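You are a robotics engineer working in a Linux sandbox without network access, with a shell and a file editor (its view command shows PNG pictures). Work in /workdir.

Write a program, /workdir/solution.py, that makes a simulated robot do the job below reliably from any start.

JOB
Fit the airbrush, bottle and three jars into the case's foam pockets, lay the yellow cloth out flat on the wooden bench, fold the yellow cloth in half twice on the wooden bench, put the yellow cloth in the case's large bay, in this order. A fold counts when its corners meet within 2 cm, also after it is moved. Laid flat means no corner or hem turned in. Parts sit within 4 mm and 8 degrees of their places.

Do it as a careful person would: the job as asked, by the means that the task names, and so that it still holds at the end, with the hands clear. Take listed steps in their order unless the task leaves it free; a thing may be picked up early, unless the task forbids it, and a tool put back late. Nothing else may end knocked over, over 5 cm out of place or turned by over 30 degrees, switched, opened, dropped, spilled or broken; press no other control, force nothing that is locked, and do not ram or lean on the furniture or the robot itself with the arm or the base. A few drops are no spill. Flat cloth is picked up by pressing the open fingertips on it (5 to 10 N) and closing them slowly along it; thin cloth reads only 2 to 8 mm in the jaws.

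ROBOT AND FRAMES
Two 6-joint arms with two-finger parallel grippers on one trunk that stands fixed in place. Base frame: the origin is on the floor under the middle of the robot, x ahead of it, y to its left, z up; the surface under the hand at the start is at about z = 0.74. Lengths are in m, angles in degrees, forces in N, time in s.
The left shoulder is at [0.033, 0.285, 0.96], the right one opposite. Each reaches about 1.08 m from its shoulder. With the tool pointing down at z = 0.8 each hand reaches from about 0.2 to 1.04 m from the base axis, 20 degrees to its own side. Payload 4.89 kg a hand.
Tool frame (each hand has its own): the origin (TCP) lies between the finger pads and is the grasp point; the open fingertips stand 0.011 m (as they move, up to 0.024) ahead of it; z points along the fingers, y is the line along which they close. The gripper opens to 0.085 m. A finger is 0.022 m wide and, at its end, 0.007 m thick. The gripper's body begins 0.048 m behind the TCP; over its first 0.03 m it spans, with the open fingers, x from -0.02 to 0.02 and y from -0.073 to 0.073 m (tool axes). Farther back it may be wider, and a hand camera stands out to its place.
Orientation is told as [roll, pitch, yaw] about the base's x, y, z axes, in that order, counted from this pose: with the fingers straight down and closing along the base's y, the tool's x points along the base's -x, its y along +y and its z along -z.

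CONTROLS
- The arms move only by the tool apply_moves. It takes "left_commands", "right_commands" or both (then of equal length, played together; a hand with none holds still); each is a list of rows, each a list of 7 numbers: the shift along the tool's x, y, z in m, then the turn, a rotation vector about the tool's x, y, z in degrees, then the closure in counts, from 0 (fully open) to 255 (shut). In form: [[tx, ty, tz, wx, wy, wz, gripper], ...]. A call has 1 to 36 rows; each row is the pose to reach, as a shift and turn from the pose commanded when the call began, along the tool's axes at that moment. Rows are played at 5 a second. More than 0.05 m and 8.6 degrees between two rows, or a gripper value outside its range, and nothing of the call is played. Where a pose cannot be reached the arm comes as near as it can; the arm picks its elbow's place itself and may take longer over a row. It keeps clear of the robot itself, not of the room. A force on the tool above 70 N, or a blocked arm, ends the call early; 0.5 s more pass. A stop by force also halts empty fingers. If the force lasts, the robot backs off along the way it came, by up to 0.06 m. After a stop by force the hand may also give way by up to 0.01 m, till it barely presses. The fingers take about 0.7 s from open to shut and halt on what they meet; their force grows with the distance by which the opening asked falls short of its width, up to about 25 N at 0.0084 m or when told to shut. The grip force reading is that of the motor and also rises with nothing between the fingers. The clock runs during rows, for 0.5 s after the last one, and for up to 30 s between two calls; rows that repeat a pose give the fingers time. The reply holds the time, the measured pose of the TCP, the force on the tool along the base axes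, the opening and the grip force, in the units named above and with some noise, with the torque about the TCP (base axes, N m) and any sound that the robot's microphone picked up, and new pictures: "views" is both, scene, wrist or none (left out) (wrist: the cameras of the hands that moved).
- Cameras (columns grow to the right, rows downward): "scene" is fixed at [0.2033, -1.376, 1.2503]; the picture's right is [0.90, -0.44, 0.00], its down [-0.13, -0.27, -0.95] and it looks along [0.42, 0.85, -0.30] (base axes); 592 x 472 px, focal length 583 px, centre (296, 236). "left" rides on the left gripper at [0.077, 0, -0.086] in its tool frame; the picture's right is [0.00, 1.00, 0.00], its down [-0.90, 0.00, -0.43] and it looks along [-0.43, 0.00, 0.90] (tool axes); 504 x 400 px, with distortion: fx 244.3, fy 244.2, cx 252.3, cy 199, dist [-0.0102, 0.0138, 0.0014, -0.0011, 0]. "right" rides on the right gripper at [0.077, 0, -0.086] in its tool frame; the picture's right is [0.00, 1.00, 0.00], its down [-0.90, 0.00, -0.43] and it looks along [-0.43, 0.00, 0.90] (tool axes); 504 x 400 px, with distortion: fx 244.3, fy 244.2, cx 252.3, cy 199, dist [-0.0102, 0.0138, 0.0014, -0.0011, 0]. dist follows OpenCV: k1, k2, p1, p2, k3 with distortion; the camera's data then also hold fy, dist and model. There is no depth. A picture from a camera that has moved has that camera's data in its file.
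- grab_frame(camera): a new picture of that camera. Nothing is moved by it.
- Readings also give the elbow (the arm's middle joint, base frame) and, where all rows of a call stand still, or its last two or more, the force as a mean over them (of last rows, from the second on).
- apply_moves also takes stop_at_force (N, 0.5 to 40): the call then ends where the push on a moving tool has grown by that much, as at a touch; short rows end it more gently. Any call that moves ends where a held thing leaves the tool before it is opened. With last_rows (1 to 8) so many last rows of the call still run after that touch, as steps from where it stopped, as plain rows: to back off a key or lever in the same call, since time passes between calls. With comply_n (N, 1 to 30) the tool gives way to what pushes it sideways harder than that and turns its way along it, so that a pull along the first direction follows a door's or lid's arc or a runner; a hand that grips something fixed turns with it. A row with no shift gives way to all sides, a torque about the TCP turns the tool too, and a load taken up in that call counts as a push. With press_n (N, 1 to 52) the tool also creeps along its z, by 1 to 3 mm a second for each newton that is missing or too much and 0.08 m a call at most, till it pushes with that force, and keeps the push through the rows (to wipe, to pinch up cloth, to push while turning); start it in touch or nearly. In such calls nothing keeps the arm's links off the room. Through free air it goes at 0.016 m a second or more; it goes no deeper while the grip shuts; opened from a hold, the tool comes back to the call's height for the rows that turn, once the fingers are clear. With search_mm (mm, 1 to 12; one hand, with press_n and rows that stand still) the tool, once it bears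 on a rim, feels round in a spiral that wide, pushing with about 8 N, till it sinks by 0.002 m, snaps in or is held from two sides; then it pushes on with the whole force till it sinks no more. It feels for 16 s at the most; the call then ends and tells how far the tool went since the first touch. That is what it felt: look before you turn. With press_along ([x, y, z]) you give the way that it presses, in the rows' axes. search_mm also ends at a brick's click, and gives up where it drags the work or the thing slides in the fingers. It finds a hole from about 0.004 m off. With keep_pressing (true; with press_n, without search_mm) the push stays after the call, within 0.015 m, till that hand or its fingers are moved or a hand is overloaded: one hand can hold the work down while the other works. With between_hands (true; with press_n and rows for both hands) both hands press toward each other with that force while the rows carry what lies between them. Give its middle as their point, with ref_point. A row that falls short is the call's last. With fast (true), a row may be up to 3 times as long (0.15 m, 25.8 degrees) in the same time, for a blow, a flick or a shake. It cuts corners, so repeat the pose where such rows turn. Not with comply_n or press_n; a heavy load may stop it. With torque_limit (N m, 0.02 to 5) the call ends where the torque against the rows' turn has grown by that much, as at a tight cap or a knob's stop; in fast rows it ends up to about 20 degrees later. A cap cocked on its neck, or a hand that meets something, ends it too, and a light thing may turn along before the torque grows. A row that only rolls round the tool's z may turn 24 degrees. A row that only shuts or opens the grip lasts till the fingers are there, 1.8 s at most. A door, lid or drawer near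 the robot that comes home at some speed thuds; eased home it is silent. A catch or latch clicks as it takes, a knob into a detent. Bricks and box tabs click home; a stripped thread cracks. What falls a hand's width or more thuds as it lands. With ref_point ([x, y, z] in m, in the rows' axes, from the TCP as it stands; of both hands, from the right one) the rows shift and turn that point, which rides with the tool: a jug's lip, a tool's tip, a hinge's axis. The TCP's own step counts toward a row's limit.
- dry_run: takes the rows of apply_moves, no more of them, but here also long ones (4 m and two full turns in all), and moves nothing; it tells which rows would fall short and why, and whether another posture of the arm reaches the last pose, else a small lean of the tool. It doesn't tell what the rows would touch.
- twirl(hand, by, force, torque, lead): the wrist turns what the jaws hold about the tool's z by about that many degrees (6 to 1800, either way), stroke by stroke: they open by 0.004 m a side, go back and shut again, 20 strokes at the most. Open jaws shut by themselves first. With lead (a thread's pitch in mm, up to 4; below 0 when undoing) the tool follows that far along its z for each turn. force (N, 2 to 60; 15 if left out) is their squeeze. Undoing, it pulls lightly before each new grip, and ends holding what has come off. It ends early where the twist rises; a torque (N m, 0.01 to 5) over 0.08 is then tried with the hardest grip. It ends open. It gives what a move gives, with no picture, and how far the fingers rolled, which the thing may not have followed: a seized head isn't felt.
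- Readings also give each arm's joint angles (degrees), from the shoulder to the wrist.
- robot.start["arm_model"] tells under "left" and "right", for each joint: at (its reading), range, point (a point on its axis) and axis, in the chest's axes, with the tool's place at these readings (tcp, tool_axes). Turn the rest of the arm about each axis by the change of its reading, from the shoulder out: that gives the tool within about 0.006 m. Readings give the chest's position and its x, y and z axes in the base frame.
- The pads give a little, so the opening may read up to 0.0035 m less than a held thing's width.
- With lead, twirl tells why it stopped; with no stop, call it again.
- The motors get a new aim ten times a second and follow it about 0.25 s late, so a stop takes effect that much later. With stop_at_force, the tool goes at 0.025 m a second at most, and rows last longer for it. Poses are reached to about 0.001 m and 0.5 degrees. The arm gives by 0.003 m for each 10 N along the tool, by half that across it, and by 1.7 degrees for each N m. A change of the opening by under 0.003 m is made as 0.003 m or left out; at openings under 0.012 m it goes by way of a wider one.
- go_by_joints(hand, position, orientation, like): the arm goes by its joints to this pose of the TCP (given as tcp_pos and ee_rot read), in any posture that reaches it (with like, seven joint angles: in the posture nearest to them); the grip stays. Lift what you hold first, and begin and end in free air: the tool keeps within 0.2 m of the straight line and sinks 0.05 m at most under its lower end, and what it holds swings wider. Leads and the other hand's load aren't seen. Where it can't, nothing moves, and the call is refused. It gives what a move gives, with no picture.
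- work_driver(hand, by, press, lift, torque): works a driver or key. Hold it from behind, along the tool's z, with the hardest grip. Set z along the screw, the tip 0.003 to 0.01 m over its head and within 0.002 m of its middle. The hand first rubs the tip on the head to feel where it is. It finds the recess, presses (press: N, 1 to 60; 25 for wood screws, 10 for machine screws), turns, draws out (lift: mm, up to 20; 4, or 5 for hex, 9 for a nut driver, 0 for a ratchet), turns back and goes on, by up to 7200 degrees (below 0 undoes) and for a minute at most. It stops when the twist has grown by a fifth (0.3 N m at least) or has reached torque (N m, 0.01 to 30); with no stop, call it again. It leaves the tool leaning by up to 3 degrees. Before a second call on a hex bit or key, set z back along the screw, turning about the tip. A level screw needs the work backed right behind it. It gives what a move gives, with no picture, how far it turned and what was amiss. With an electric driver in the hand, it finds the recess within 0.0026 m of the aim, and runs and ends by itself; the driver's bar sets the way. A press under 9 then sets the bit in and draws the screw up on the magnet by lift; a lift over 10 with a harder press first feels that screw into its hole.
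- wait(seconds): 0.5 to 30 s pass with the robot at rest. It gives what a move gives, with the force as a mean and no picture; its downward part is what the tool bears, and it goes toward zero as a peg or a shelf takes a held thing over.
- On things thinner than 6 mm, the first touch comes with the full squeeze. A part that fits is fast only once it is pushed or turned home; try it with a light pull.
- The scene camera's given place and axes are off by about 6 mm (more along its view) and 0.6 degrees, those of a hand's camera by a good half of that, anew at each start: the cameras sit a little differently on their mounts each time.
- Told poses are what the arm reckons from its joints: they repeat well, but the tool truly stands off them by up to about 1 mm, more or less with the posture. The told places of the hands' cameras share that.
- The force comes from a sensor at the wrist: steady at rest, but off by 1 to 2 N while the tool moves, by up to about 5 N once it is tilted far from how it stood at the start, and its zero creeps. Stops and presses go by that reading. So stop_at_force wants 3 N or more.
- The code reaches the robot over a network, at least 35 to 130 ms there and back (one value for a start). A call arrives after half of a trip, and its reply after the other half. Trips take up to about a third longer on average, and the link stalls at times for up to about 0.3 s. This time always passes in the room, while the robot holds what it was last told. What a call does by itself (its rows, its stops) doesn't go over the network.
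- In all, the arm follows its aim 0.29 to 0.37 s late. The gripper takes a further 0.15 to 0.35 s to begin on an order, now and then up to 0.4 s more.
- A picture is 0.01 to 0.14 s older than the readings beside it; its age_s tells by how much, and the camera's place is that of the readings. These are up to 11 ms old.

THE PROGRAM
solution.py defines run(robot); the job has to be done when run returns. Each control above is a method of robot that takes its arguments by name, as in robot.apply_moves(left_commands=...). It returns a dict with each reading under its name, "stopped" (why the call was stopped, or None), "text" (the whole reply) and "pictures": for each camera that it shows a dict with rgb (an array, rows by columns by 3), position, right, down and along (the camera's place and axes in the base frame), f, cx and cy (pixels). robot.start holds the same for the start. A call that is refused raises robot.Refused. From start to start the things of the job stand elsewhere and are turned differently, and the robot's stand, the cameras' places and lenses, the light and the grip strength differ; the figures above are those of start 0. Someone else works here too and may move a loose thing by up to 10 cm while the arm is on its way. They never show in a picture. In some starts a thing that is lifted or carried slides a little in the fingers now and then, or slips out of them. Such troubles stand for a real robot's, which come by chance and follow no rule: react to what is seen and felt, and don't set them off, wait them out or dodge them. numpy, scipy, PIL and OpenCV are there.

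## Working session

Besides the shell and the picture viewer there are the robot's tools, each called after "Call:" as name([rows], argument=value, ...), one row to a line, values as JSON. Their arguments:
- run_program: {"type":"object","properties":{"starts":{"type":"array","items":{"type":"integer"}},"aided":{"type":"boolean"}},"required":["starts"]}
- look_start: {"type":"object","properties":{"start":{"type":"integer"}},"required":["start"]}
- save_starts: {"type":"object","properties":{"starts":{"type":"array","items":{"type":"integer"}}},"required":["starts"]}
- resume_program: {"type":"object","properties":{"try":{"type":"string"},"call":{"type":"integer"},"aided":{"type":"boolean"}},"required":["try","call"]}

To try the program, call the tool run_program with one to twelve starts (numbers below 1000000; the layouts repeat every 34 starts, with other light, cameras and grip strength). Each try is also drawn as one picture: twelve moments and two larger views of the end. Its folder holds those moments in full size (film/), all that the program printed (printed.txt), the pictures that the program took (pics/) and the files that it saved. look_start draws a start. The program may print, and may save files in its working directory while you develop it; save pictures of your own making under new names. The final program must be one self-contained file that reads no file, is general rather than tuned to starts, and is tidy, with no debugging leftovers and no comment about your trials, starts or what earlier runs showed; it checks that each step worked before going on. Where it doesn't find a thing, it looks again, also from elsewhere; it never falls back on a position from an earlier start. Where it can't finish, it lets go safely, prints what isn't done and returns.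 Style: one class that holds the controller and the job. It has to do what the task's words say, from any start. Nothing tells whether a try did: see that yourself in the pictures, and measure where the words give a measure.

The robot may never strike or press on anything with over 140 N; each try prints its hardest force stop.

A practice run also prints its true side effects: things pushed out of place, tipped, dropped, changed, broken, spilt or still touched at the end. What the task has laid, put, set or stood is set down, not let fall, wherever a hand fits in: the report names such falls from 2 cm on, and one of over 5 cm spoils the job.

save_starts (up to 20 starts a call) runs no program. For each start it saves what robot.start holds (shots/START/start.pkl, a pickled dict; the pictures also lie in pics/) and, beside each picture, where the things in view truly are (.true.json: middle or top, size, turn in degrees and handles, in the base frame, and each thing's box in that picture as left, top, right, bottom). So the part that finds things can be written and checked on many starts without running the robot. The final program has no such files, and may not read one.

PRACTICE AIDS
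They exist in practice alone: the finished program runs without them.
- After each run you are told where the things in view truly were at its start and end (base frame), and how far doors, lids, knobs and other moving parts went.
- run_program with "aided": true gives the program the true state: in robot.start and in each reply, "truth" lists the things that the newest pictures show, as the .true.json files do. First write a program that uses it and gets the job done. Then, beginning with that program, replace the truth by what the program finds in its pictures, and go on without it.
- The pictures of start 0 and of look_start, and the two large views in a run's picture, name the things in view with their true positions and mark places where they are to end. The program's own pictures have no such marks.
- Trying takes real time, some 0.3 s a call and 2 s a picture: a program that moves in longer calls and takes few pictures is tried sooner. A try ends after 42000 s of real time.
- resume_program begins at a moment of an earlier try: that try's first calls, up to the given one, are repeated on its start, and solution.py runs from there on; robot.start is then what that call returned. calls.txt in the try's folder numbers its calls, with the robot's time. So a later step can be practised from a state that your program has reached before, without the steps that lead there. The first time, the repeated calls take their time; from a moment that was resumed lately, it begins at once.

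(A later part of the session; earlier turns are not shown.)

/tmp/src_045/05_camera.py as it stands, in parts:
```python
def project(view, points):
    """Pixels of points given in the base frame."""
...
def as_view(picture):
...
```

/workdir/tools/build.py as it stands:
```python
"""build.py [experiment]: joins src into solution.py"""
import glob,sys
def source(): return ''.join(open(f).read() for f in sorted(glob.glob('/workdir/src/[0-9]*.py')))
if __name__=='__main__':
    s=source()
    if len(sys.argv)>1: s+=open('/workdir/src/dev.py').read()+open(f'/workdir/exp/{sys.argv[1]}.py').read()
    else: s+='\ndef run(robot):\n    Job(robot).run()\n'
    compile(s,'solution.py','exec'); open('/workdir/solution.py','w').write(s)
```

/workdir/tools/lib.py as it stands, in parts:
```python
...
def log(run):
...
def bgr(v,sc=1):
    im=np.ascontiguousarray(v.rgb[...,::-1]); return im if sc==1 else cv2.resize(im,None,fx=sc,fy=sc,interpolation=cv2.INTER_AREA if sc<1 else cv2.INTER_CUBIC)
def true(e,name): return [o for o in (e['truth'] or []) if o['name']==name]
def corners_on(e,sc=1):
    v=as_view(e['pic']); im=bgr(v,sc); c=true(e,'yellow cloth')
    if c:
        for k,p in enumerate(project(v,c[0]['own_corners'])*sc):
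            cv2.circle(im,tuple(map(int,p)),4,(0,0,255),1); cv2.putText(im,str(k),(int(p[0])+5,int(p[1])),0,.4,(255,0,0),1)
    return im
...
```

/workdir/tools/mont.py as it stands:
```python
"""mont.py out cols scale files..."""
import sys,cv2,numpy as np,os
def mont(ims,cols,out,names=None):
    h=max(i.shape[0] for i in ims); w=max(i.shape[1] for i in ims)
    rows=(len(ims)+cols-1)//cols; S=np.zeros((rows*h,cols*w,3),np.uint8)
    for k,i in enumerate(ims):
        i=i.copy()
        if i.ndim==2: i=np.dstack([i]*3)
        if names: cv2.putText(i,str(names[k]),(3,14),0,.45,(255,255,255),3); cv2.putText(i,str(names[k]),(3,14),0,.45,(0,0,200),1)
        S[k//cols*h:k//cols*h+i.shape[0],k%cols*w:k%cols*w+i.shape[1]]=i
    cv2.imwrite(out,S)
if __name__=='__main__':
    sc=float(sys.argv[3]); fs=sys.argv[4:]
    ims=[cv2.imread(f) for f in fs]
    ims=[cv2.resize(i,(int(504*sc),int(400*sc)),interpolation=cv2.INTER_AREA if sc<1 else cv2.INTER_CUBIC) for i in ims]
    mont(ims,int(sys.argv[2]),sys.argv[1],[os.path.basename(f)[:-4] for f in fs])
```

```bash
cd /workdir; grep -E "^(SHAPE|TRUE seen|DRAW|TUG|DRAG|SIDES|FREE)" runs/056_start119/dev.txt | cut -c1-175 | sed -n 1,95p
```

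```text
SHAPE 83 area 0.17 sure 1.00 size [107.3 184.5] ex 8.0 lack 20.2 blunt [19.2  3.   8.3 24.6] tips [(80, 17), (96, 8), (111, 3), (77, 8)]
FREE 115
TRUE seen open 0.18 sides [116. 168.  54.  90.] diag [ 75. 201.] z [ 2.  4. 30.  1.] spread 201
DRAG open_out ['left', 'right'] end [0.8365 0.0875] out 0 swing 0 lean 0 gap 0.040
SHAPE 99 area 0.47 sure 0.98 size [285.  224.2] ex 76.0 lack 97.4 blunt [ 20.1   2.2   1.7 129. ] tips [(92, 3), (67, 15)]
FREE 52
TRUE seen open 0.47 sides [165. 290. 311. 331.] diag [431. 188.] z [ 3.  2. 44.  4.] spread 431
SIDES [(130, 46)] try -109 
DRAG spread ['left', 'right'] end [0.5115 0.15  ] out -180 swing -46 lean 22 gap 0.045
SHAPE 103 area 0.91 sure 1.00 size [312.5 321.9] ex 19.5 lack 25.8 blunt [ 9.   7.8 36.3  4.6] tips [(57, 8), (87, 3), (96, 3)]
FREE 38
TRUE seen open 0.9 sides [287. 289. 296. 333.] diag [472. 373.] z [2. 1. 4. 1.] spread 472
DRAW True way 90 led -180 aside -133.0 by [17, 51] F [np.float64(5.7), np.float64(5.8)]
SHAPE 104 area 0.92 sure 1.00 size [319.6 317.5] ex 17.5 lack 25.2 blunt [12.1  8.1 35.8  1.1] tips [(59, 8), (134, 2), (96, 3), (96, 4)]
FREE 28
TRUE seen open 0.91 sides [286. 284. 300. 331.] diag [469. 373.] z [2. 1. 6. 2.] spread 469
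DRAW True way -180 led -180 aside 133.0 by [33, 33] F [np.float64(5.3), np.float64(0.0)]
SHAPE 105 area 0.95 sure 1.00 size [324.3 324.6] ex 10.9 lack 27.9 blunt [ 3.6  4.6  3.1 39. ] tips [(65, 7), (129, 3), (95, 3), (96, 3)]
FREE 33
TRUE seen open 0.94 sides [286. 276. 330. 334.] diag [471. 386.] z [ 2.  1. 17.  2.] spread 471
DRAW True way 3 led -180 aside 0.0 by [17, 17] F [np.float64(4.8), np.float64(7.3)]
SHAPE 106 area 0.98 sure 1.00 size [332.2 324.4] ex 7.5 lack 27.2 blunt [ 3.6  6.6  1.1 38.9] tips [(80, 3), (129, 2), (94, 3), (96, 4)]
FREE 37
TRUE seen open 0.95 sides [280. 288. 333. 329.] diag [471. 392.] z [2. 1. 8. 1.] spread 471
DRAW True way 93 led -180 aside 0.0 by [17, 17] F [np.float64(7.3), np.float64(6.0)]
SHAPE 107 area 0.99 sure 1.00 size [327.9 332. ] ex 4.0 lack 28.5 blunt [ 4.8  5.   2.5 40. ] tips [(79, 3), (131, 3), (99, 2), (96, 5)]
FREE 34
TRUE seen open 0.96 sides [282. 287. 332. 329.] diag [469. 395.] z [2. 1. 8. 2.] spread 469
TUG True way -178 led -180 fault 4 by 77 
SHAPE 108 area 1.00 sure 1.00 size [334.  329.6] ex 2.8 lack 27.8 blunt [ 4.9  3.3  1.9 39.3] tips [(81, 3), (128, 2), (96, 3), (96, 4)]
FREE 26
TRUE seen open 0.98 sides [282. 292. 332. 334.] diag [473. 398.] z [2. 1. 5. 2.] spread 473
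TUG False way -178 led -180 fault 3 by 0 
SIDES [(-178, 3), (92, 2), (-78, 28), (3, 72)] try -176 
DRAG spread ['left', 'right'] end [0.524 0.15 ] out -180 swing -2 lean 22 gap 0.044
SHAPE 112 area 0.93 sure 1.00 size [311.2 330.9] ex 12.9 lack 24.1 blunt [ 3.6 19.   4.1 34.8] tips [(91, 7), (94, 3), (93, 3)]
FREE 30
TRUE seen open 0.91 sides [292. 280. 330. 292.] diag [466. 372.] z [3. 1. 3. 4.] spread 466
DRAW True way 1 led -180 aside 133.0 by [33, 33] F [np.float64(5.1), np.float64(5.8)]
SHAPE 113 area 0.97 sure 1.00 size [329.9 324.9] ex 7.8 lack 26.3 blunt [ 0.8  4.7  0.9 37.8] tips [(93, 4), (128, 3), (94, 3), (90, 3)]
FREE 35
TRUE seen open 0.95 sides [292. 279. 326. 334.] diag [470. 394.] z [2. 1. 2. 4.] spread 470
DRAW True way 91 led -180 aside -133.0 by [27, 27] F [np.float64(4.2), np.float64(4.7)]
SHAPE 114 area 0.97 sure 1.00 size [327.4 326.7] ex 7.5 lack 25.6 blunt [ 3.6  0.9 36.8  3.2] tips [(90, 3), (129, 4), (91, 3), (90, 3)]
FREE 38
TRUE seen open 0.95 sides [286. 278. 329. 334.] diag [465. 395.] z [3. 1. 3. 4.] spread 465
TUG True way -10 led -180 fault 26 by 71 
SHAPE 115 area 0.99 sure 1.00 size [329.6 332.1] ex 4.1 lack 26.1 blunt [ 2.2  2.  36.3  4.1] tips [(85, 4), (129, 4), (91, 4), (90, 3)]
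FREE 26
TRUE seen open 0.98 sides [285. 290. 332. 335.] diag [472. 400.] z [3. 1. 3. 4.] spread 472
DRAW True way 178 led -180 aside 133.0 by [24, 24] F [np.float64(4.4), np.float64(5.6)]
SHAPE 116 area 0.99 sure 1.00 size [330.6 330.9] ex 3.9 lack 26.4 blunt [ 4.   0.8  1.1 36.9] tips [(87, 7), (130, 2), (92, 3), (91, 3)]
FREE 21
TRUE seen open 0.97 sides [285. 287. 334. 332.] diag [468. 402.] z [3. 1. 3. 4.] spread 468
TUG True way -180 led -180 fault 1 by 99 
SHAPE 117 area 1.00 sure 1.00 size [335.7 330. ] ex 2.2 lack 26.4 blunt [ 4.9  1.1  0.7 36.9] tips [(82, 4), (131, 2), (90, 3), (90, 3)]
FREE 24
TRUE seen open 0.99 sides [284. 295. 332. 334.] diag [470. 405.] z [3. 1. 4. 4.] spread 470
SIDES [(-180, 2), (90, 0), (-81, 30), (1, 67)] try 90 
DRAG spread ['left', 'right'] end [0.524 0.15 ] out -180 swing 90 lean 22 gap 0.044
SHAPE 121 area 0.91 sure 1.00 size [303.7 333.3] ex 7.8 lack 22.6 blunt [31.4  0.8 10.2  1.4] tips [(84, 4), (85, 4), (129, 4), (134, 3), (93, 5)]
FREE 37
TRUE seen open 0.9 sides [264. 292. 315. 325.] diag [455. 385.] z [4. 1. 6. 1.] spread 455
DRAW True way 3 led -180 aside 0.0 by [30, 30] F [np.float64(6.2), np.float64(4.6)]
SHAPE 122 area 0.98 sure 1.00 size [332.2 328.7] ex 3.9 lack 26.4 blunt [37.4  2.6 13.7  1.1] tips [(88, 5), (83, 4), (130, 2), (91, 3)]
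FREE 42
TRUE seen open 0.97 sides [285. 286. 322. 332.] diag [469. 391.] z [4. 1. 6. 1.] spread 469
DRAW True way 93 led -180 aside -133.0 by [25, 25] F [np.float64(5.9), np.float64(3.9)]
SHAPE 123 area 0.98 sure 1.00 size [329.4 329.9] ex 4.2 lack 24.4 blunt [34.   3.3  6.9  6.8] tips [(87, 3), (91, 5), (129, 3), (134, 3), (94, 3)]
FREE 40
TRUE seen open 0.97 sides [282. 282. 324. 334.] diag [462. 396.] z [5. 1. 4. 1.] spread 462
TUG True way 13 led -180 fault 30 by 80 
SHAPE 124 area 1.00 sure 1.00 size [330.6 331.6] ex 4.5 lack 23.9 blunt [ 2.1  7.6  4.7 34.2] tips [(89, 4), (91, 4), (130, 3), (89, 5)]
FREE 35
TRUE seen open 0.97 sides [288. 281. 329. 333.] diag [468. 397.] z [5. 1. 2. 1.] spread 467
TUG True way -178 led -180 fault 3 by 95 
SHAPE 125 area 1.00 sure 1.00 size [333.9 330.7] ex 4.1 lack 22.2 blunt [31.2  1.3  5.3  3.4] tips [(89, 2), (89, 4), (129, 3), (90, 4)]
FREE 36
TRUE seen open 0.97 sides [291. 283. 332. 333.] diag [470. 400.] z [5. 1. 3. 2.] spread 470
SIDES [(-178, 1), (-89, 2), (82, 29), (0, 68)] try -88 
DRAG spread ['left', 'right'] end [0.6865 0.15  ] out 0 swing 89 lean 0 gap 0.042
SHAPE 129 area 0.96 sure 1.00 size [332.6 315.7] ex 15.8 lack 22.0 blunt [31.3  2.7 14.4  3.4] tips [(92, 3), (80, 4), (87, 3)]
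FREE 37
TRUE seen open 0.94 sides [289. 287. 318. 328.] diag [470. 388.] z [4. 1. 3. 1.] spread 470
DRAW True way 176 led 0 aside 0.0 by [22, 22] F [np.float64(7.0), np.float64(6.2)]
SHAPE 130 area 0.98 sure 1.00 size [325.7 331.6] ex 5.8 lack 23.5 blunt [33.7  3.5  8.7  1.3] tips [(94, 4), (83, 4), (80, 5), (129, 3)]
FREE 42
TRUE seen open 0.96 sides [283. 287. 319. 331.] diag [464. 393.] z [5. 1. 6. 1.] spread 464
DRAW True way 87 led 0 aside 133.0 by [25, 25] F [np.float64(2.9), np.float64(6.1)]
SHAPE 131 area 0.98 sure 1.00 size [332.3 326. ] ex 7.3 lack 26.5 blunt [37.1  0.7 11.6  1. ] tips [(84, 6), (82, 5), (84, 3), (126, 3)]
FREE 39
TRUE seen open 0.95 sides [293. 287. 322. 330.] diag [473. 393.] z [4. 1. 6. 1.] spread 473
TUG True way 169 led 0 fault 29 by 74 
SHAPE 132 area 0.99 sure 1.00 size [329.4 333.2] ex 4.1 lack 24.9 blunt [ 1.  35.2  0.5  8.9] tips [(86, 6), (84, 4), (84, 4), (125, 2)]
FREE -4
```

```bash
cd /workdir; cat tools/t_flat.py; cat tools/t_zoom.py; rm -f v/a.png; RES=.0016 N=6 timeout 200 python3 tools/t_flat.py 056:119:103,108,117,134,155,179 056:117:89,97,105,114,122,139 056:109:102,108,113,120,126,127 056:113:87,96,101,106,107,111
```

```text
"""t_flat.py RUN[:START] i,j,.. : top views of the cloth"""
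exec(open('/workdir/tools/lib.py').read())
ims=[]
for arg in sys.argv[1:]:
  run,ks=arg.rsplit(':',1); run=run.replace(':','_start') if ':' in run else run+'_start41'; L=log(run)
  for k in map(int,ks.split(',')):
    e=L[k]; c=true(e,'yellow cloth')[0]; im=np.ascontiguousarray(gamma(rect(as_view(e['pic']),c['centre'],0,.23,.23,float(os.environ.get('RES',.001)),.742),1.2))
    cv2.putText(im,f'{run[-2:]}:{k}',(2,14),0,.5,(0,0,255),1); ims.append(im)
N=int(os.environ.get('N',4)); ims+=[np.zeros_like(ims[0])]*(-len(ims)%N)
cv2.imwrite('/workdir/v/a.png',np.vstack([np.hstack(ims[k:k+N]) for k in range(0,len(ims),N)]))
"""t_zoom.py RUN:START:i,j,.. : crops round the cloth's true corners (env H half size px, N, S)"""
exec(open('/workdir/tools/lib.py').read())
H=int(os.environ.get('H',70)); N=int(os.environ.get('N',6)); S=int(os.environ.get('S',260)); ims=[]
for arg in sys.argv[1:]:
    run,st,ks=arg.split(':'); L=log(f'{run}_start{st}')
    for k in map(int,ks.split(',')):
        e=L[k]; v=as_view(e['pic']); c=true(e,'yellow cloth'); C=np.array(c[0]['own_corners']) if c else None
        at=(C.mean(0) if not os.environ.get('MID') else c[0]['centre']) if c else None
        q=project(v,at) if c else np.array([252,200]); x,y=int(np.clip(q[0],H,v.rgb.shape[1]-H)),int(np.clip(q[1],H,v.rgb.shape[0]-H))
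        im=np.ascontiguousarray(gamma(cv2.resize(bgr(v)[y-H:y+H,x-H:x+H],(S,S),interpolation=cv2.INTER_CUBIC),1.25))
        if c and not os.environ.get('CLEAN'):
            for n,p in enumerate((project(v,C)-[x-H,y-H]+.5)*S/2/H): cv2.circle(im,tuple(map(int,p)),2,[(0,0,255),(255,0,0),(0,160,0),(255,0,255)][n],-1)
        cv2.putText(im,f'{st}:{k} {e["tag"][:9]}',(2,12),0,.45,(0,0,255),1); ims.append(im)
ims+=[np.zeros_like(ims[0])]*(-len(ims)%N)
cv2.imwrite('/workdir/v/a.png',np.vstack([np.hstack(ims[k:k+N]) for k in range(0,len(ims),N)]))
```

View /workdir/v/a.png

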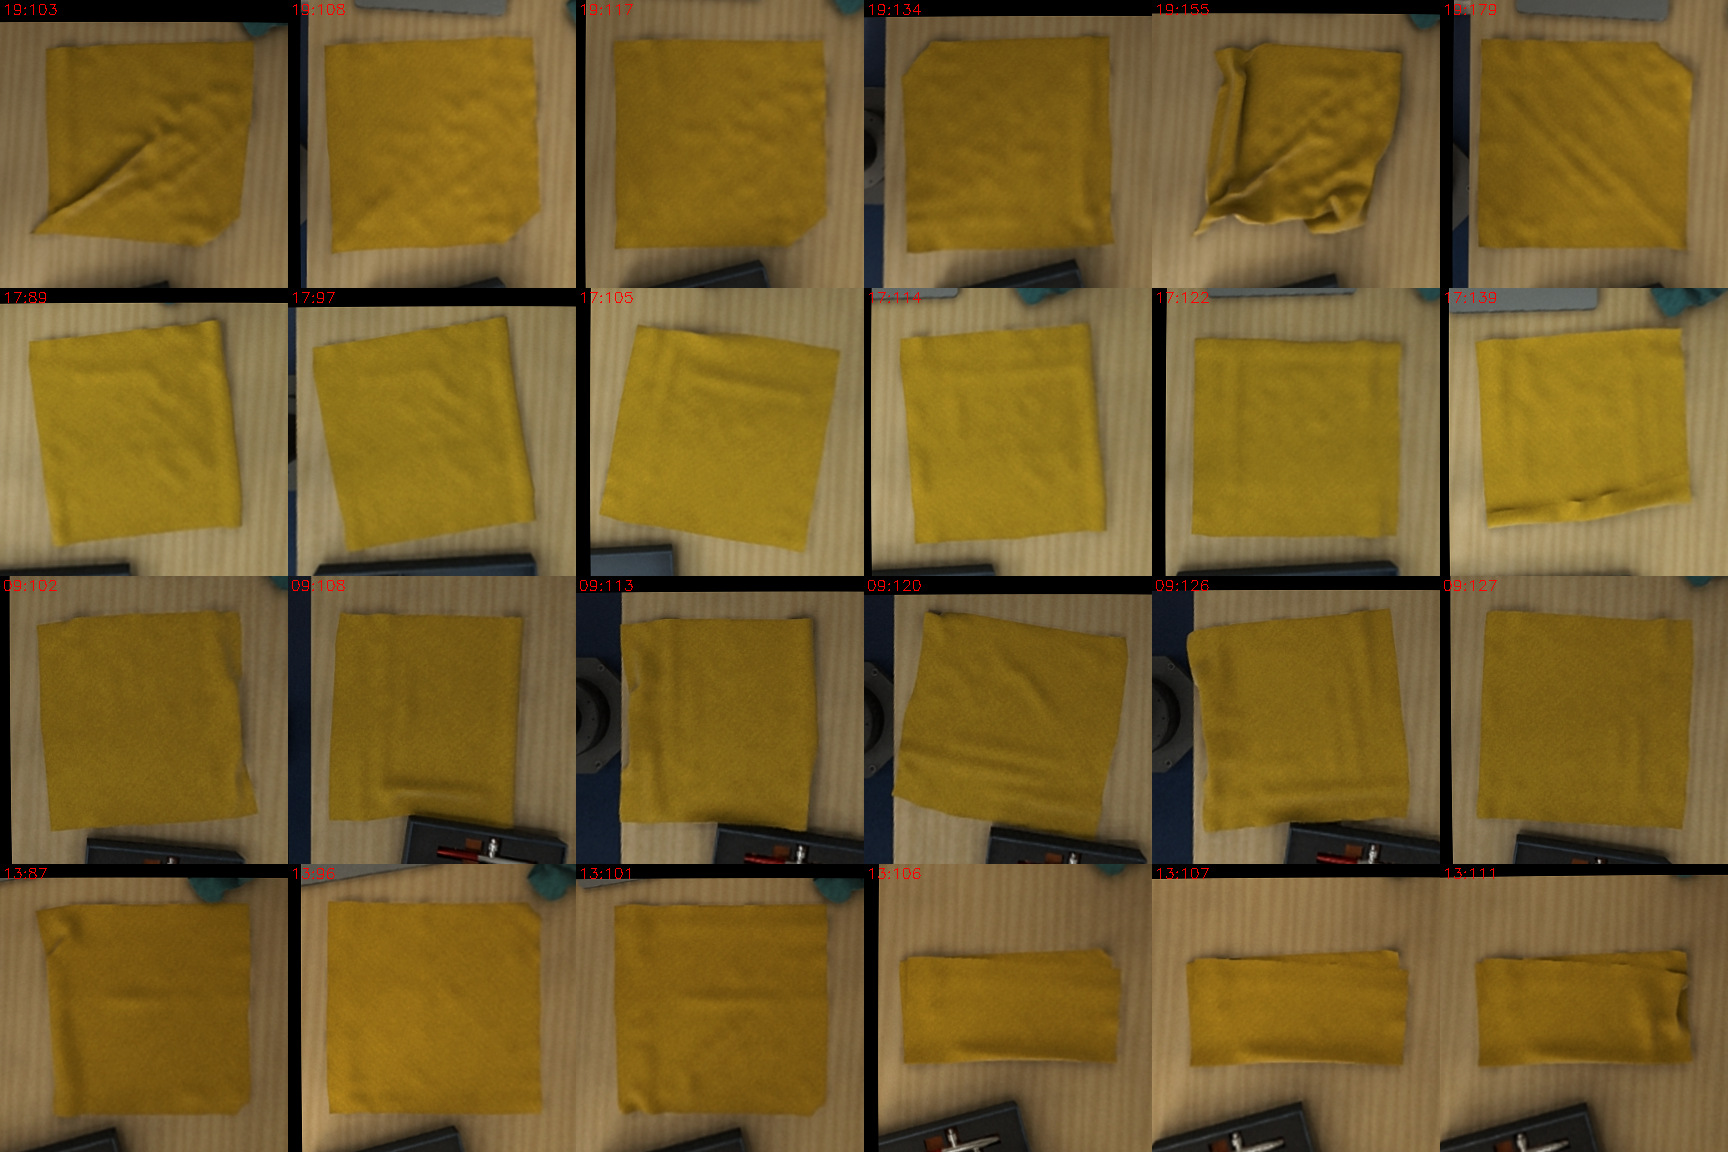

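```bash
cd /workdir; grep -E "^(TIP|TOOKTIP|STRETCH|PINCH|TRUE (dragged|seen)|  look (8[4-9]|9[0-9]|14[2-9]|15[0-9]))" runs/056_start119/dev.txt | grep -v "^  look" | cut -c1-170 | awk 'NR<=22 || /TIP|STRETCH/'; cat > tools/t_raw.py <<'E'
"""t_raw.py RUN:START:i,j : raw pictures with true corners (env SC, N)"""
exec(open('/workdir/tools/lib.py').read())
SC=float(os.environ.get('SC',.6)); N=int(os.environ.get('N',6)); ims=[]
for arg in sys.argv[1:]:
    run,st,ks=arg.split(':'); L=log(f'{run}_start{st}')
    for k in map(int,ks.split(',')):
        im=cv2.resize(corners_on(L[k],1),(int(504*SC),int(400*SC)),interpolation=cv2.INTER_AREA); cv2.putText(im,f'{st}:{k} {L[k]["tag"][:9]}',(2,12),0,.45,(0,0,255),1); ims.append(im)
ims+=[np.zeros_like(ims[0])]*(-len(ims)%N)
cv2.imwrite('/workdir/v/a.png',np.vstack([np.hstack(ims[k:k+N]) for k in range(0,len(ims),N)]))
E
rm -f v/a.png; SC=.7 N=5 timeout 100 python3 tools/t_raw.py 056:119:85,86,89,90,93,94,97,98,99,100,143,144,147,148,151
```

```text
TRUE seen open 0.18 sides [116. 168.  54.  90.] diag [ 75. 201.] z [ 2.  4. 30.  1.] spread 201
PINCH bite True [('l', [628.0, 94.0], -10)] l c1 [-44.   2.  38.] w=8.3
TIP left len 0.138 miss 0.002 grip [ 77.  38. 116.] along -46 true [ 82.  55. 143.] l c1 [-47.  -4.  36.] w=7.5
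TOOKTIP True [np.float64(7.3), np.float64(2.3)]
TIP left len 0.173 miss 0.002 grip [ 34.  10. 151.] along -64 true [ 32.   1. 178.] l c1 [-47. -10.  33.] w=6.8
TOOKTIP True [np.float64(6.5), np.float64(2.3)]
TIP right len 0.450 miss 0.005 grip [-24.  19. 428.] along -51 true [-20.  14. 455.] r c2 [ -3.  -0. -13.] w=2.3
TOOKTIP True [np.float64(2.1), np.float64(2.3)]
STRETCH 0.408
TRUE seen open 0.47 sides [165. 290. 311. 331.] diag [431. 188.] z [ 3.  2. 44.  4.] spread 431
PINCH spread True [('l', [650.0, 113.0], 45)] l c3 [ 19. -10.  37.] w=2.3
STRETCH 0.298
TRUE dragged open 0.82 sides [286. 259. 314. 284.] diag [457. 338.] z [ 2.  1. 85. 31.] spread 457
TRUE seen open 0.9 sides [287. 289. 296. 333.] diag [472. 373.] z [2. 1. 4. 1.] spread 472
TRUE seen open 0.91 sides [286. 284. 300. 331.] diag [469. 373.] z [2. 1. 6. 2.] spread 469
TRUE seen open 0.94 sides [286. 276. 330. 334.] diag [471. 386.] z [ 2.  1. 17.  2.] spread 471
TRUE seen open 0.95 sides [280. 288. 333. 329.] diag [471. 392.] z [2. 1. 8. 1.] spread 471
TRUE seen open 0.96 sides [282. 287. 332. 329.] diag [469. 395.] z [2. 1. 8. 2.] spread 469
TRUE seen open 0.98 sides [282. 292. 332. 334.] diag [473. 398.] z [2. 1. 5. 2.] spread 473
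PINCH spread True [('l', [415.0, 297.0], 3), ('r', [425.0, -2.0], -179)] l c3 [  5. -28.  34.] w=2.3 | r c2 [19. 11. 37.] w=2.3
TRUE dragged open 0.83 sides [290. 249. 324. 288.] diag [444. 365.] z [ 3.  1. 34. 35.] spread 444
TRUE seen open 0.91 sides [292. 280. 330. 292.] diag [466. 372.] z [3. 1. 3. 4.] spread 466
TIP left len 0.400 miss 0.004 grip [ 88.  13. 378.] along -61 true [102.  -9. 409.] l c0 [-29. -22.  10.] w=3.1
TOOKTIP True [np.float64(3.1), np.float64(2.3)]
TIP right len 0.399 miss 0.010 grip [  6.  43. 377.] along -62 true [ 15.  42. 400.] r c2 [36. -4. -2.] w=2.3
TOOKTIP True [np.float64(2.1), np.float64(2.3)]
STRETCH 0.358
STRETCH 0.264
STRETCH 0.261
STRETCH 0.294
```

View /workdir/v/a.png

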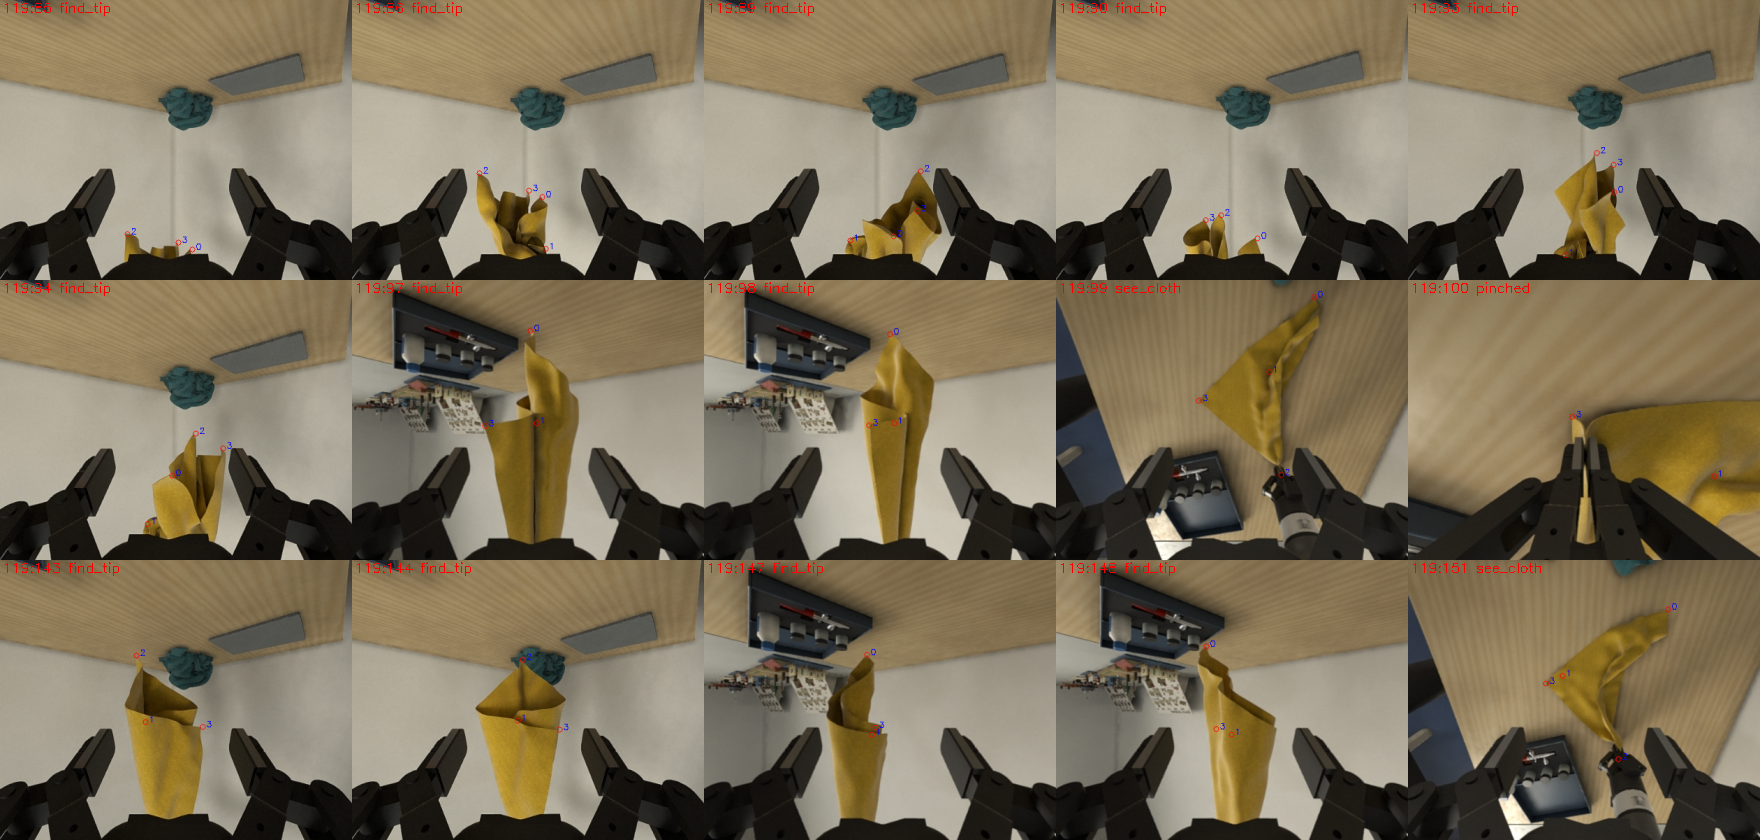

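```bash
cd /workdir; for s in 102 104 113 123; do echo "== $s"; awk '/^DRAG fold_once/{f=1} f' runs/056_start$s/dev.txt | grep -E "^(TIP|TOOKTIP|STRETCH|PINCH bite|PRINT|TRUE seen)" | sed 's/np.float64//g' | cut -c1-150 | head -24; done
```

```text
== 102
TRUE seen open 0.5 sides [  7. 332.  24. 319.] diag [336. 316.] z [1. 5. 1. 1.] spread 336
TRUE seen open 0.5 sides [  7. 332.  24. 319.] diag [336. 316.] z [1. 5. 1. 1.] spread 336
TRUE seen open 0.5 sides [  7. 332.  24. 319.] diag [336. 316.] z [1. 5. 1. 1.] spread 336
PINCH bite True [('r', [455.0, -10.0], 106)] r c1 [ 7. 97. 43.] w=5.3
TIP right len 0.331 miss 0.004 grip [-31.  -7. 309.] along -83 true [-60.  25. 335.] r c1 [ 46. -11. 115.] w=5.0
TOOKTIP True [(2.6), (5.0)]
TIP left len 0.281 miss 0.002 grip [-44. -29. 259.] along 23 true [ 38.  -8. 238.] l c3 [ 15. -13.  -7.] w=2.6
TOOKTIP True [(2.3), (2.6)]
TIP right len 0.277 miss 0.003 grip [-44. -12. 255.] along -25 true [-46.   3. 273.] r c1 [-32. -12.  76.] w=2.6
TOOKTIP True [(2.3), (2.6)]
TIP left len 0.281 miss 0.002 grip [-54. -28. 259.] along 3 true [ 33. -10. 241.] l c3 [ 13. -14.   6.] w=2.3
TOOKTIP True [(2.3), (2.6)]
TIP right len 0.282 miss 0.001 grip [-49.   1. 260.] along -41 true [-92.  24. 281.] r c1 [-26. -12.  86.] w=2.6
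TOOKTIP True [(2.3), (2.6)]
TIP left len 0.277 miss 0.002 grip [-47. -26. 255.] along 46 true [ 46.  22. 229.] l c3 [ 18. -14. -16.] w=2.3
TOOKTIP True [(2.3), (4.0)]
TIP right len 0.288 miss 0.002 grip [-40.  -7. 266.] along -32 true [-84.  27. 287.] r c1 [-25. -13.  79.] w=3.3
TOOKTIP True [(2.3), (3.3)]
PRINT trying again: the cloth's corners weren't found
TRUE seen open 0.17 sides [80. 67. 29. 31.] diag [47. 56.] z [ 1.  1. 11. 14.] spread 80
PINCH bite True [('l', [543.0, 64.0], -22)] l c1 [ 33. -41.  48.] w=5.0
TIP left len 0.260 miss 0.002 grip [ 46.  28. 238.] along 10 true [ 62.  25. 255.] l c1 [ 29. -43.  51.] w=4.3
TOOKTIP True [(4.3), (39.3)]
PRINT trying again: the cloth has slipped out of the jaws
== 104
TRUE seen open 0.53 sides [326.  24. 331.  23.] diag [330. 328.] z [ 9.  3. 12. 14.] spread 331
TRUE seen open 0.53 sides [328.  25. 331.  24.] diag [330. 330.] z [ 9.  3. 12. 14.] spread 331
TRUE seen open 0.26 sides [ 7. 29. 23. 24.] diag [32. 25.] z [ 9. 13.  7. 12.] spread 32 [[6, -12, 9], [0, -12, 13], [-14, 13, 7], [8, 12, 12]]
PINCH bite True [('r', [693.0, -3.0], 34)] r c1 [71. 88. 39.] w=4.4
TIP right len 0.352 miss 0.003 grip [-18. -29. 330.] along -8 true [ -3. -31. 358.] r c1 [-30.  -8. 153.] w=2.4
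TOOKTIP True [(2.7), (2.4)]
TIP left len 0.308 miss 0.002 grip [-31.  29. 286.] along -56 true [  3. -42. 295.] l c0 [10. -0. 11.] w=2.7
TOOKTIP True [(2.7), (2.7)]
TIP right len 0.286 miss 0.002 grip [-55.  13. 264.] along -74 true [-44.  -6. 291.] r c1 [ 8. 35. 91.] w=2.7
TOOKTIP True [(3.2), (2.7)]
TIP left len 0.289 miss 0.006 grip [-60. -12. 267.] along 49 true [  2. -23. 288.] l c3 [20.  1. 26.] w=3.2
TOOKTIP True [(3.2), (5.2)]
TIP right len 0.284 miss 0.001 grip [-35.   3. 262.] along 17 true [-34. -22. 291.] r c1 [-11.  -1.  62.] w=4.4
TOOKTIP True [(2.7), (4.4)]
TIP left len 0.303 miss 0.003 grip [-32.   9. 281.] along -26 true [  6. -11. 306.] l c3 [23. -1. 14.] w=2.7
TOOKTIP True [(2.7), (4.8)]
TIP right len 0.281 miss 0.004 grip [-54.   4. 259.] along -30 true [-67.  10. 289.] r c1 [-1.  7. 66.] w=2.4
TOOKTIP True [(3.2), (2.4)]
PRINT trying again: the cloth's corners weren't found
TRUE seen open 0.18 sides [78. 58. 66. 57.] diag [116.  58.] z [11.  1.  3. 20.] spread 116
PINCH bite True [('r', [721.0, -131.0], 170)] r c1 [-49.  28.  48.] w=5.2
TIP right len 0.228 miss 0.006 grip [-49.  18. 206.] along -82 true [-30. -10. 233.] r c1 [-23.  18.  72.] w=4.8
TOOKTIP True [(1.2), (4.8)]
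TIP left len 0.405 miss 0.030 grip [-50.   5. 383.] along -78 true [-50.  -4. 409.] l c3 [13. -0.  3.] w=1.2
== 113
TRUE seen open 0.53 sides [ 37. 321.  14. 339.] diag [350. 309.] z [ 1. 13.  7.  5.] spread 350
TRUE seen open 0.53 sides [ 36. 329.  14. 339.] diag [350. 317.] z [ 1. 13.  7.  5.] spread 350
TRUE seen open 0.53 sides [ 38. 329.  14. 339.] diag [351. 316.] z [ 1. 13.  6.  6.] spread 351
TRUE seen open 0.51 sides [ 39. 326.  14. 321.] diag [333. 313.] z [ 2. 14.  6.  5.] spread 333
TRUE seen open 0.52 sides [ 43. 328.  14. 326.] diag [338. 315.] z [ 3. 12.  6.  5.] spread 338
TRUE seen open 0.52 sides [ 43. 328.  14. 326.] diag [338. 315.] z [ 3. 12.  6.  5.] spread 338
PINCH bite True [('l', [452.0, 53.0], 77)] l c3 [26. 13. 25.] w=4.5
TIP left len 0.310 miss 0.003 grip [-50. -32. 288.] along 80 true [-49.  58. 294.] l c3 [25. 11. 28.] w=4.0
TOOKTIP True [(4.0), (2.7)]
TIP right len 0.292 miss 0.003 grip [-57.   7. 270.] along -83 true [-70. -11. 295.] r c0 [ -9.  -3. 102.] w=2.7
TOOKTIP True [(7.3), (2.7)]
TIP left len 0.286 miss 0.003 grip [-37.   1. 264.] along 18 true [ 20.  33. 285.] l c3 [ 14.   3. -17.] w=6.5
TOOKTIP True [(7.3), (2.7)]
TIP right len 0.280 miss 0.006 grip [-45.  22. 258.] along -79 true [-70.  26. 285.] r c1 [ 3.  1. 79.] w=2.7
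TOOKTIP True [(4.5), (2.7)]
TIP left len 0.304 miss 0.003 grip [-57.  21. 282.] along 3 true [ 16.  19. 303.] l c3 [25.  0.  7.] w=4.0
TOOKTIP True [(4.0), (10.5)]
TIP right len 0.329 miss 0.002 grip [-40.   6. 308.] along -28 true [-68.   9. 331.] r c1 [ 25. -14.  84.] w=3.2
TOOKTIP True [(3.5), (3.2)]
TIP left len 0.292 miss 0.002 grip [-16.  29. 270.] along -74 true [ 16.  -0. 294.] l c3 [24.  4. -6.] w=2.7
TOOKTIP True [(2.5), (2.7)]
PRINT trying again: the cloth's corners weren't found
TRUE seen open 0.17 sides [33. 26. 77. 64.] diag [52. 55.] z [22.  4.  1.  1.] spread 77 [[18, -18, 22], [-7, -6, 4], [-30, -17, 1], [19, 42, 1]]
PINCH bite True [('l', [690.0, 18.0], 110)] l c0 [ 28. -37.  17.] w=11.5
== 123
TRUE seen open 0.53 sides [ 15. 337.  30. 332.] diag [343. 328.] z [1. 6. 2. 1.] spread 343
TRUE seen open 0.52 sides [ 14. 338.  30. 334.] diag [344. 328.] z [1. 5. 2. 1.] spread 344
TRUE seen open 0.52 sides [ 14. 338.  30. 334.] diag [344. 328.] z [1. 5. 2. 1.] spread 344
PINCH bite True [('l', [720.0, 164.0], 101)] l c1 [-22.  10.  24.] w=4.5
TIP left len 0.322 miss 0.003 grip [ 54.   3. 300.] along -26 true [-29.  13. 299.] l c1 [-23.  10.  23.] w=3.5
TOOKTIP True [(3.5), (2.9)]
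TIP right len 0.281 miss 0.002 grip [-61.  12. 259.] along 70 true [-58.  42. 284.] r c2 [  3. -11.  85.] w=2.9
TOOKTIP False [(84.8), (2.9)]
TIP right len 0.282 miss 0.007 grip [-48.  10. 260.] along -89 true [-53.  46. 283.] r c2 [  0. -13.  85.] w=2.9
TOOKTIP False [(85.1), (2.9)]
TIP right len 0.280 miss 0.011 grip [-48.  12. 258.] along -88 true [-53.  46. 283.] r c2 [ -0. -14.  86.] w=2.9
TOOKTIP False [(84.8), (2.9)]
TIP right len 0.282 miss 0.002 grip [-49.  10. 260.] along -89 true [-54.  47. 282.] r c2 [ -0. -14.  85.] w=2.9
TOOKTIP False [(85.1), (2.9)]
TIP right len 0.281 miss 0.012 grip [-49.  12. 259.] along -90 true [-54.  48. 282.] r c2 [  0. -14.  85.] w=2.9
TOOKTIP False [(85.1), (2.9)]
TIP right len 0.281 miss 0.014 grip [-48.  12. 259.] along -87 true [-52.  46. 283.] r c2 [  0. -14.  85.] w=2.9
TOOKTIP False [(85.1), (2.9)]
PRINT trying again: the cloth's corners weren't found
TRUE seen open 0.16 sides [ 66. 110.  95. 123.] diag [92. 81.] z [ 1.  5.  1. 14.] spread 123
PINCH bite True [('l', [509.0, 81.0], 146)] l c2 [15. -2. 49.] w=5.8
TIP left len 0.268 miss 0.004 grip [-49.  14. 246.] along 30 true [-25.  24. 276.] l c3 [ -8. -38.  64.] w=4.8
TOOKTIP True [(5.1), (3.5)]
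TIP right len 0.271 miss 0.001 grip [-59.  -9. 250.] along -33 true [ 19. -32. 255.] r c1 [18. -0. -7.] w=3.5
```

```bash
cd /workdir; rm -f v/a.png; SC=.6 N=6 timeout 100 python3 tools/t_raw.py 056:102:84,86,88,90,95,111 056:104:126,128,130,133,137,153 056:113:113,115,117,120,124,140 056:123:107,109,111,114,118,139
```

```text
(no output)
```

View /workdir/v/a.png

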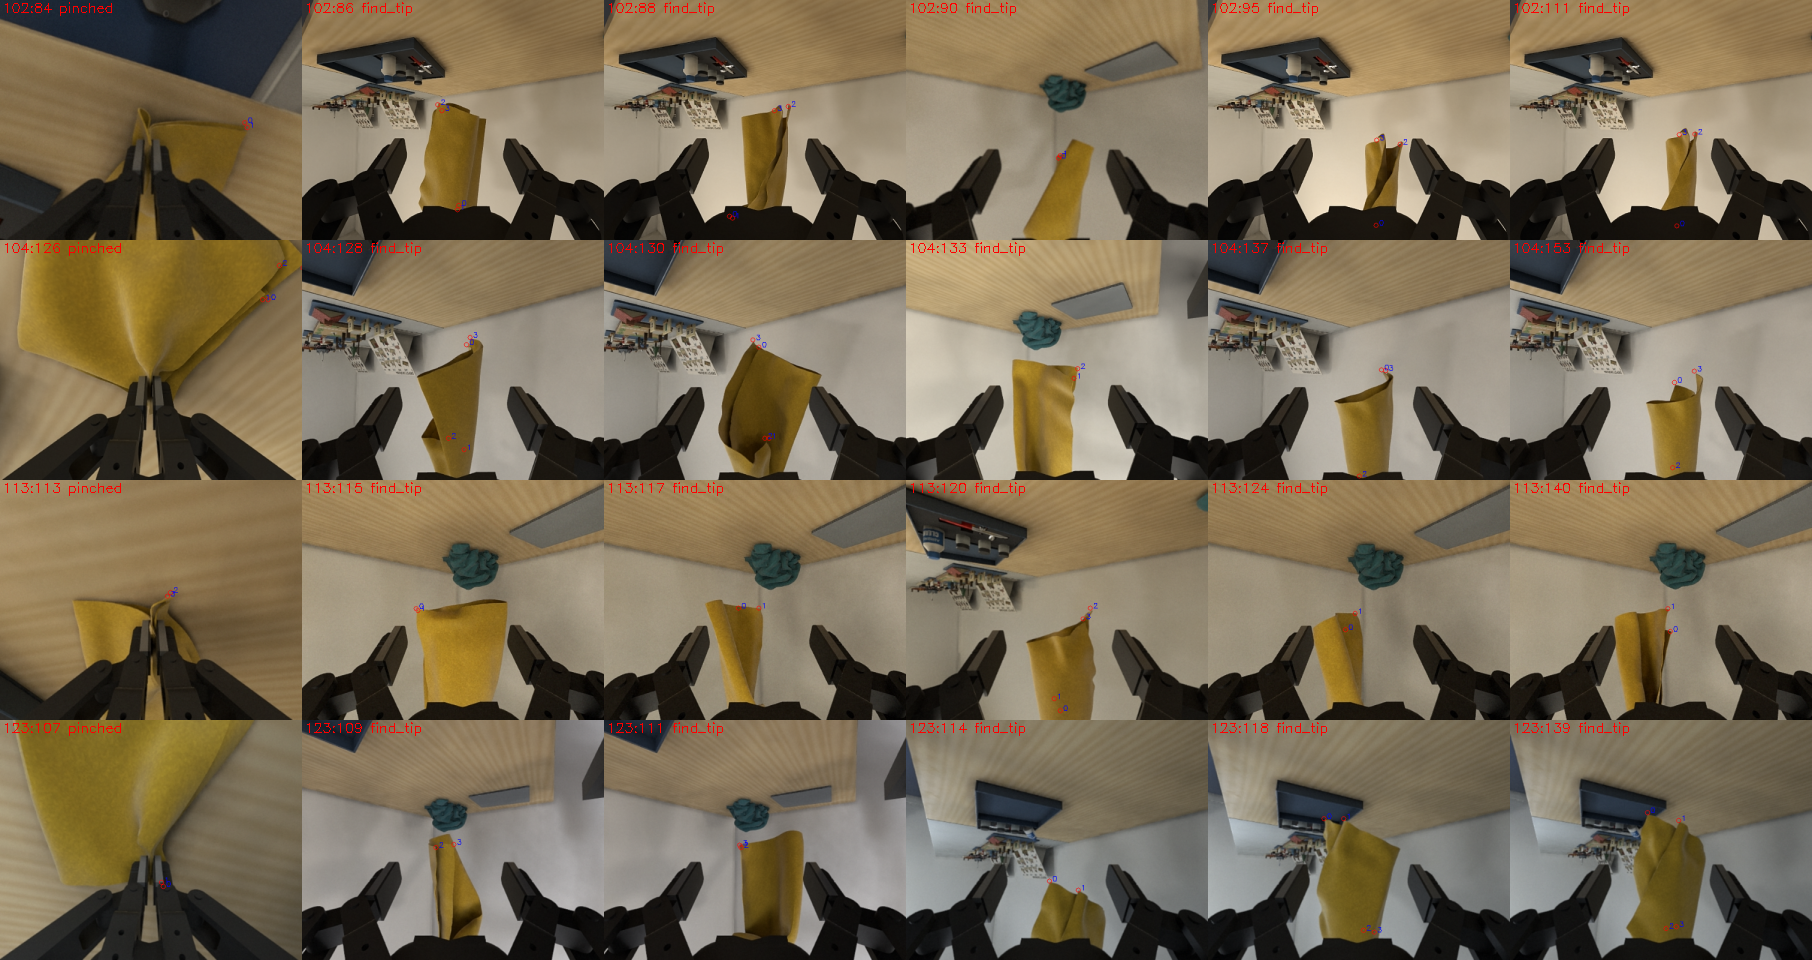

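```bash
cd /workdir; cat > tools/t_corner.py <<'E'
"""t_corner.py RUN:START:CORNER:i,j : crops round one true corner"""
exec(open('/workdir/tools/lib.py').read())
H=int(os.environ.get('H',45)); N=int(os.environ.get('N',6)); S=int(os.environ.get('S',280)); ims=[]
for arg in sys.argv[1:]:
    run,st,n,ks=arg.split(':'); L=log(f'{run}_start{st}')
    for k in map(int,ks.split(',')):
        e=L[k]; v=as_view(e['pic']); c=true(e,'yellow cloth')
        if not c: continue
        C=np.array(c[0]['own_corners']); q=project(v,C[int(n)]); x,y=int(np.clip(q[0],H,v.rgb.shape[1]-H)),int(np.clip(q[1],H,v.rgb.shape[0]-H))
        im=bgr(v)[y-H:y+H,x-H:x+H].astype(float); im=np.clip((im-np.percentile(im,2))*255/(np.percentile(im,99.5)-np.percentile(im,2)),0,255).astype(np.uint8)
        im=np.ascontiguousarray(cv2.resize(im,(S,S),interpolation=cv2.INTER_CUBIC))
        for m,p in enumerate((project(v,C)-[x-H,y-H]+.5)*S/2/H): cv2.circle(im,tuple(map(int,p)),2,[(0,0,255),(255,0,0),(0,160,0),(255,0,255)][m],-1)
        cv2.putText(im,f'{st}:{k} {e["tag"][:9]} z{1000*(C[int(n),2]-.74):.0f}',(2,12),0,.45,(0,0,255),1); ims.append(im)
ims+=[np.zeros_like(ims[0])]*(-len(ims)%N)
cv2.imwrite('/workdir/v/a.png',np.vstack([np.hstack(ims[k:k+N]) for k in range(0,len(ims),N)]))
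E
rm -f v/a.png; timeout 100 python3 tools/t_corner.py 056:119:1:95,96,97,98,99,103,143,144,145,146,147,148,149,150,151,155,108,179
```

```text
(no output)
```

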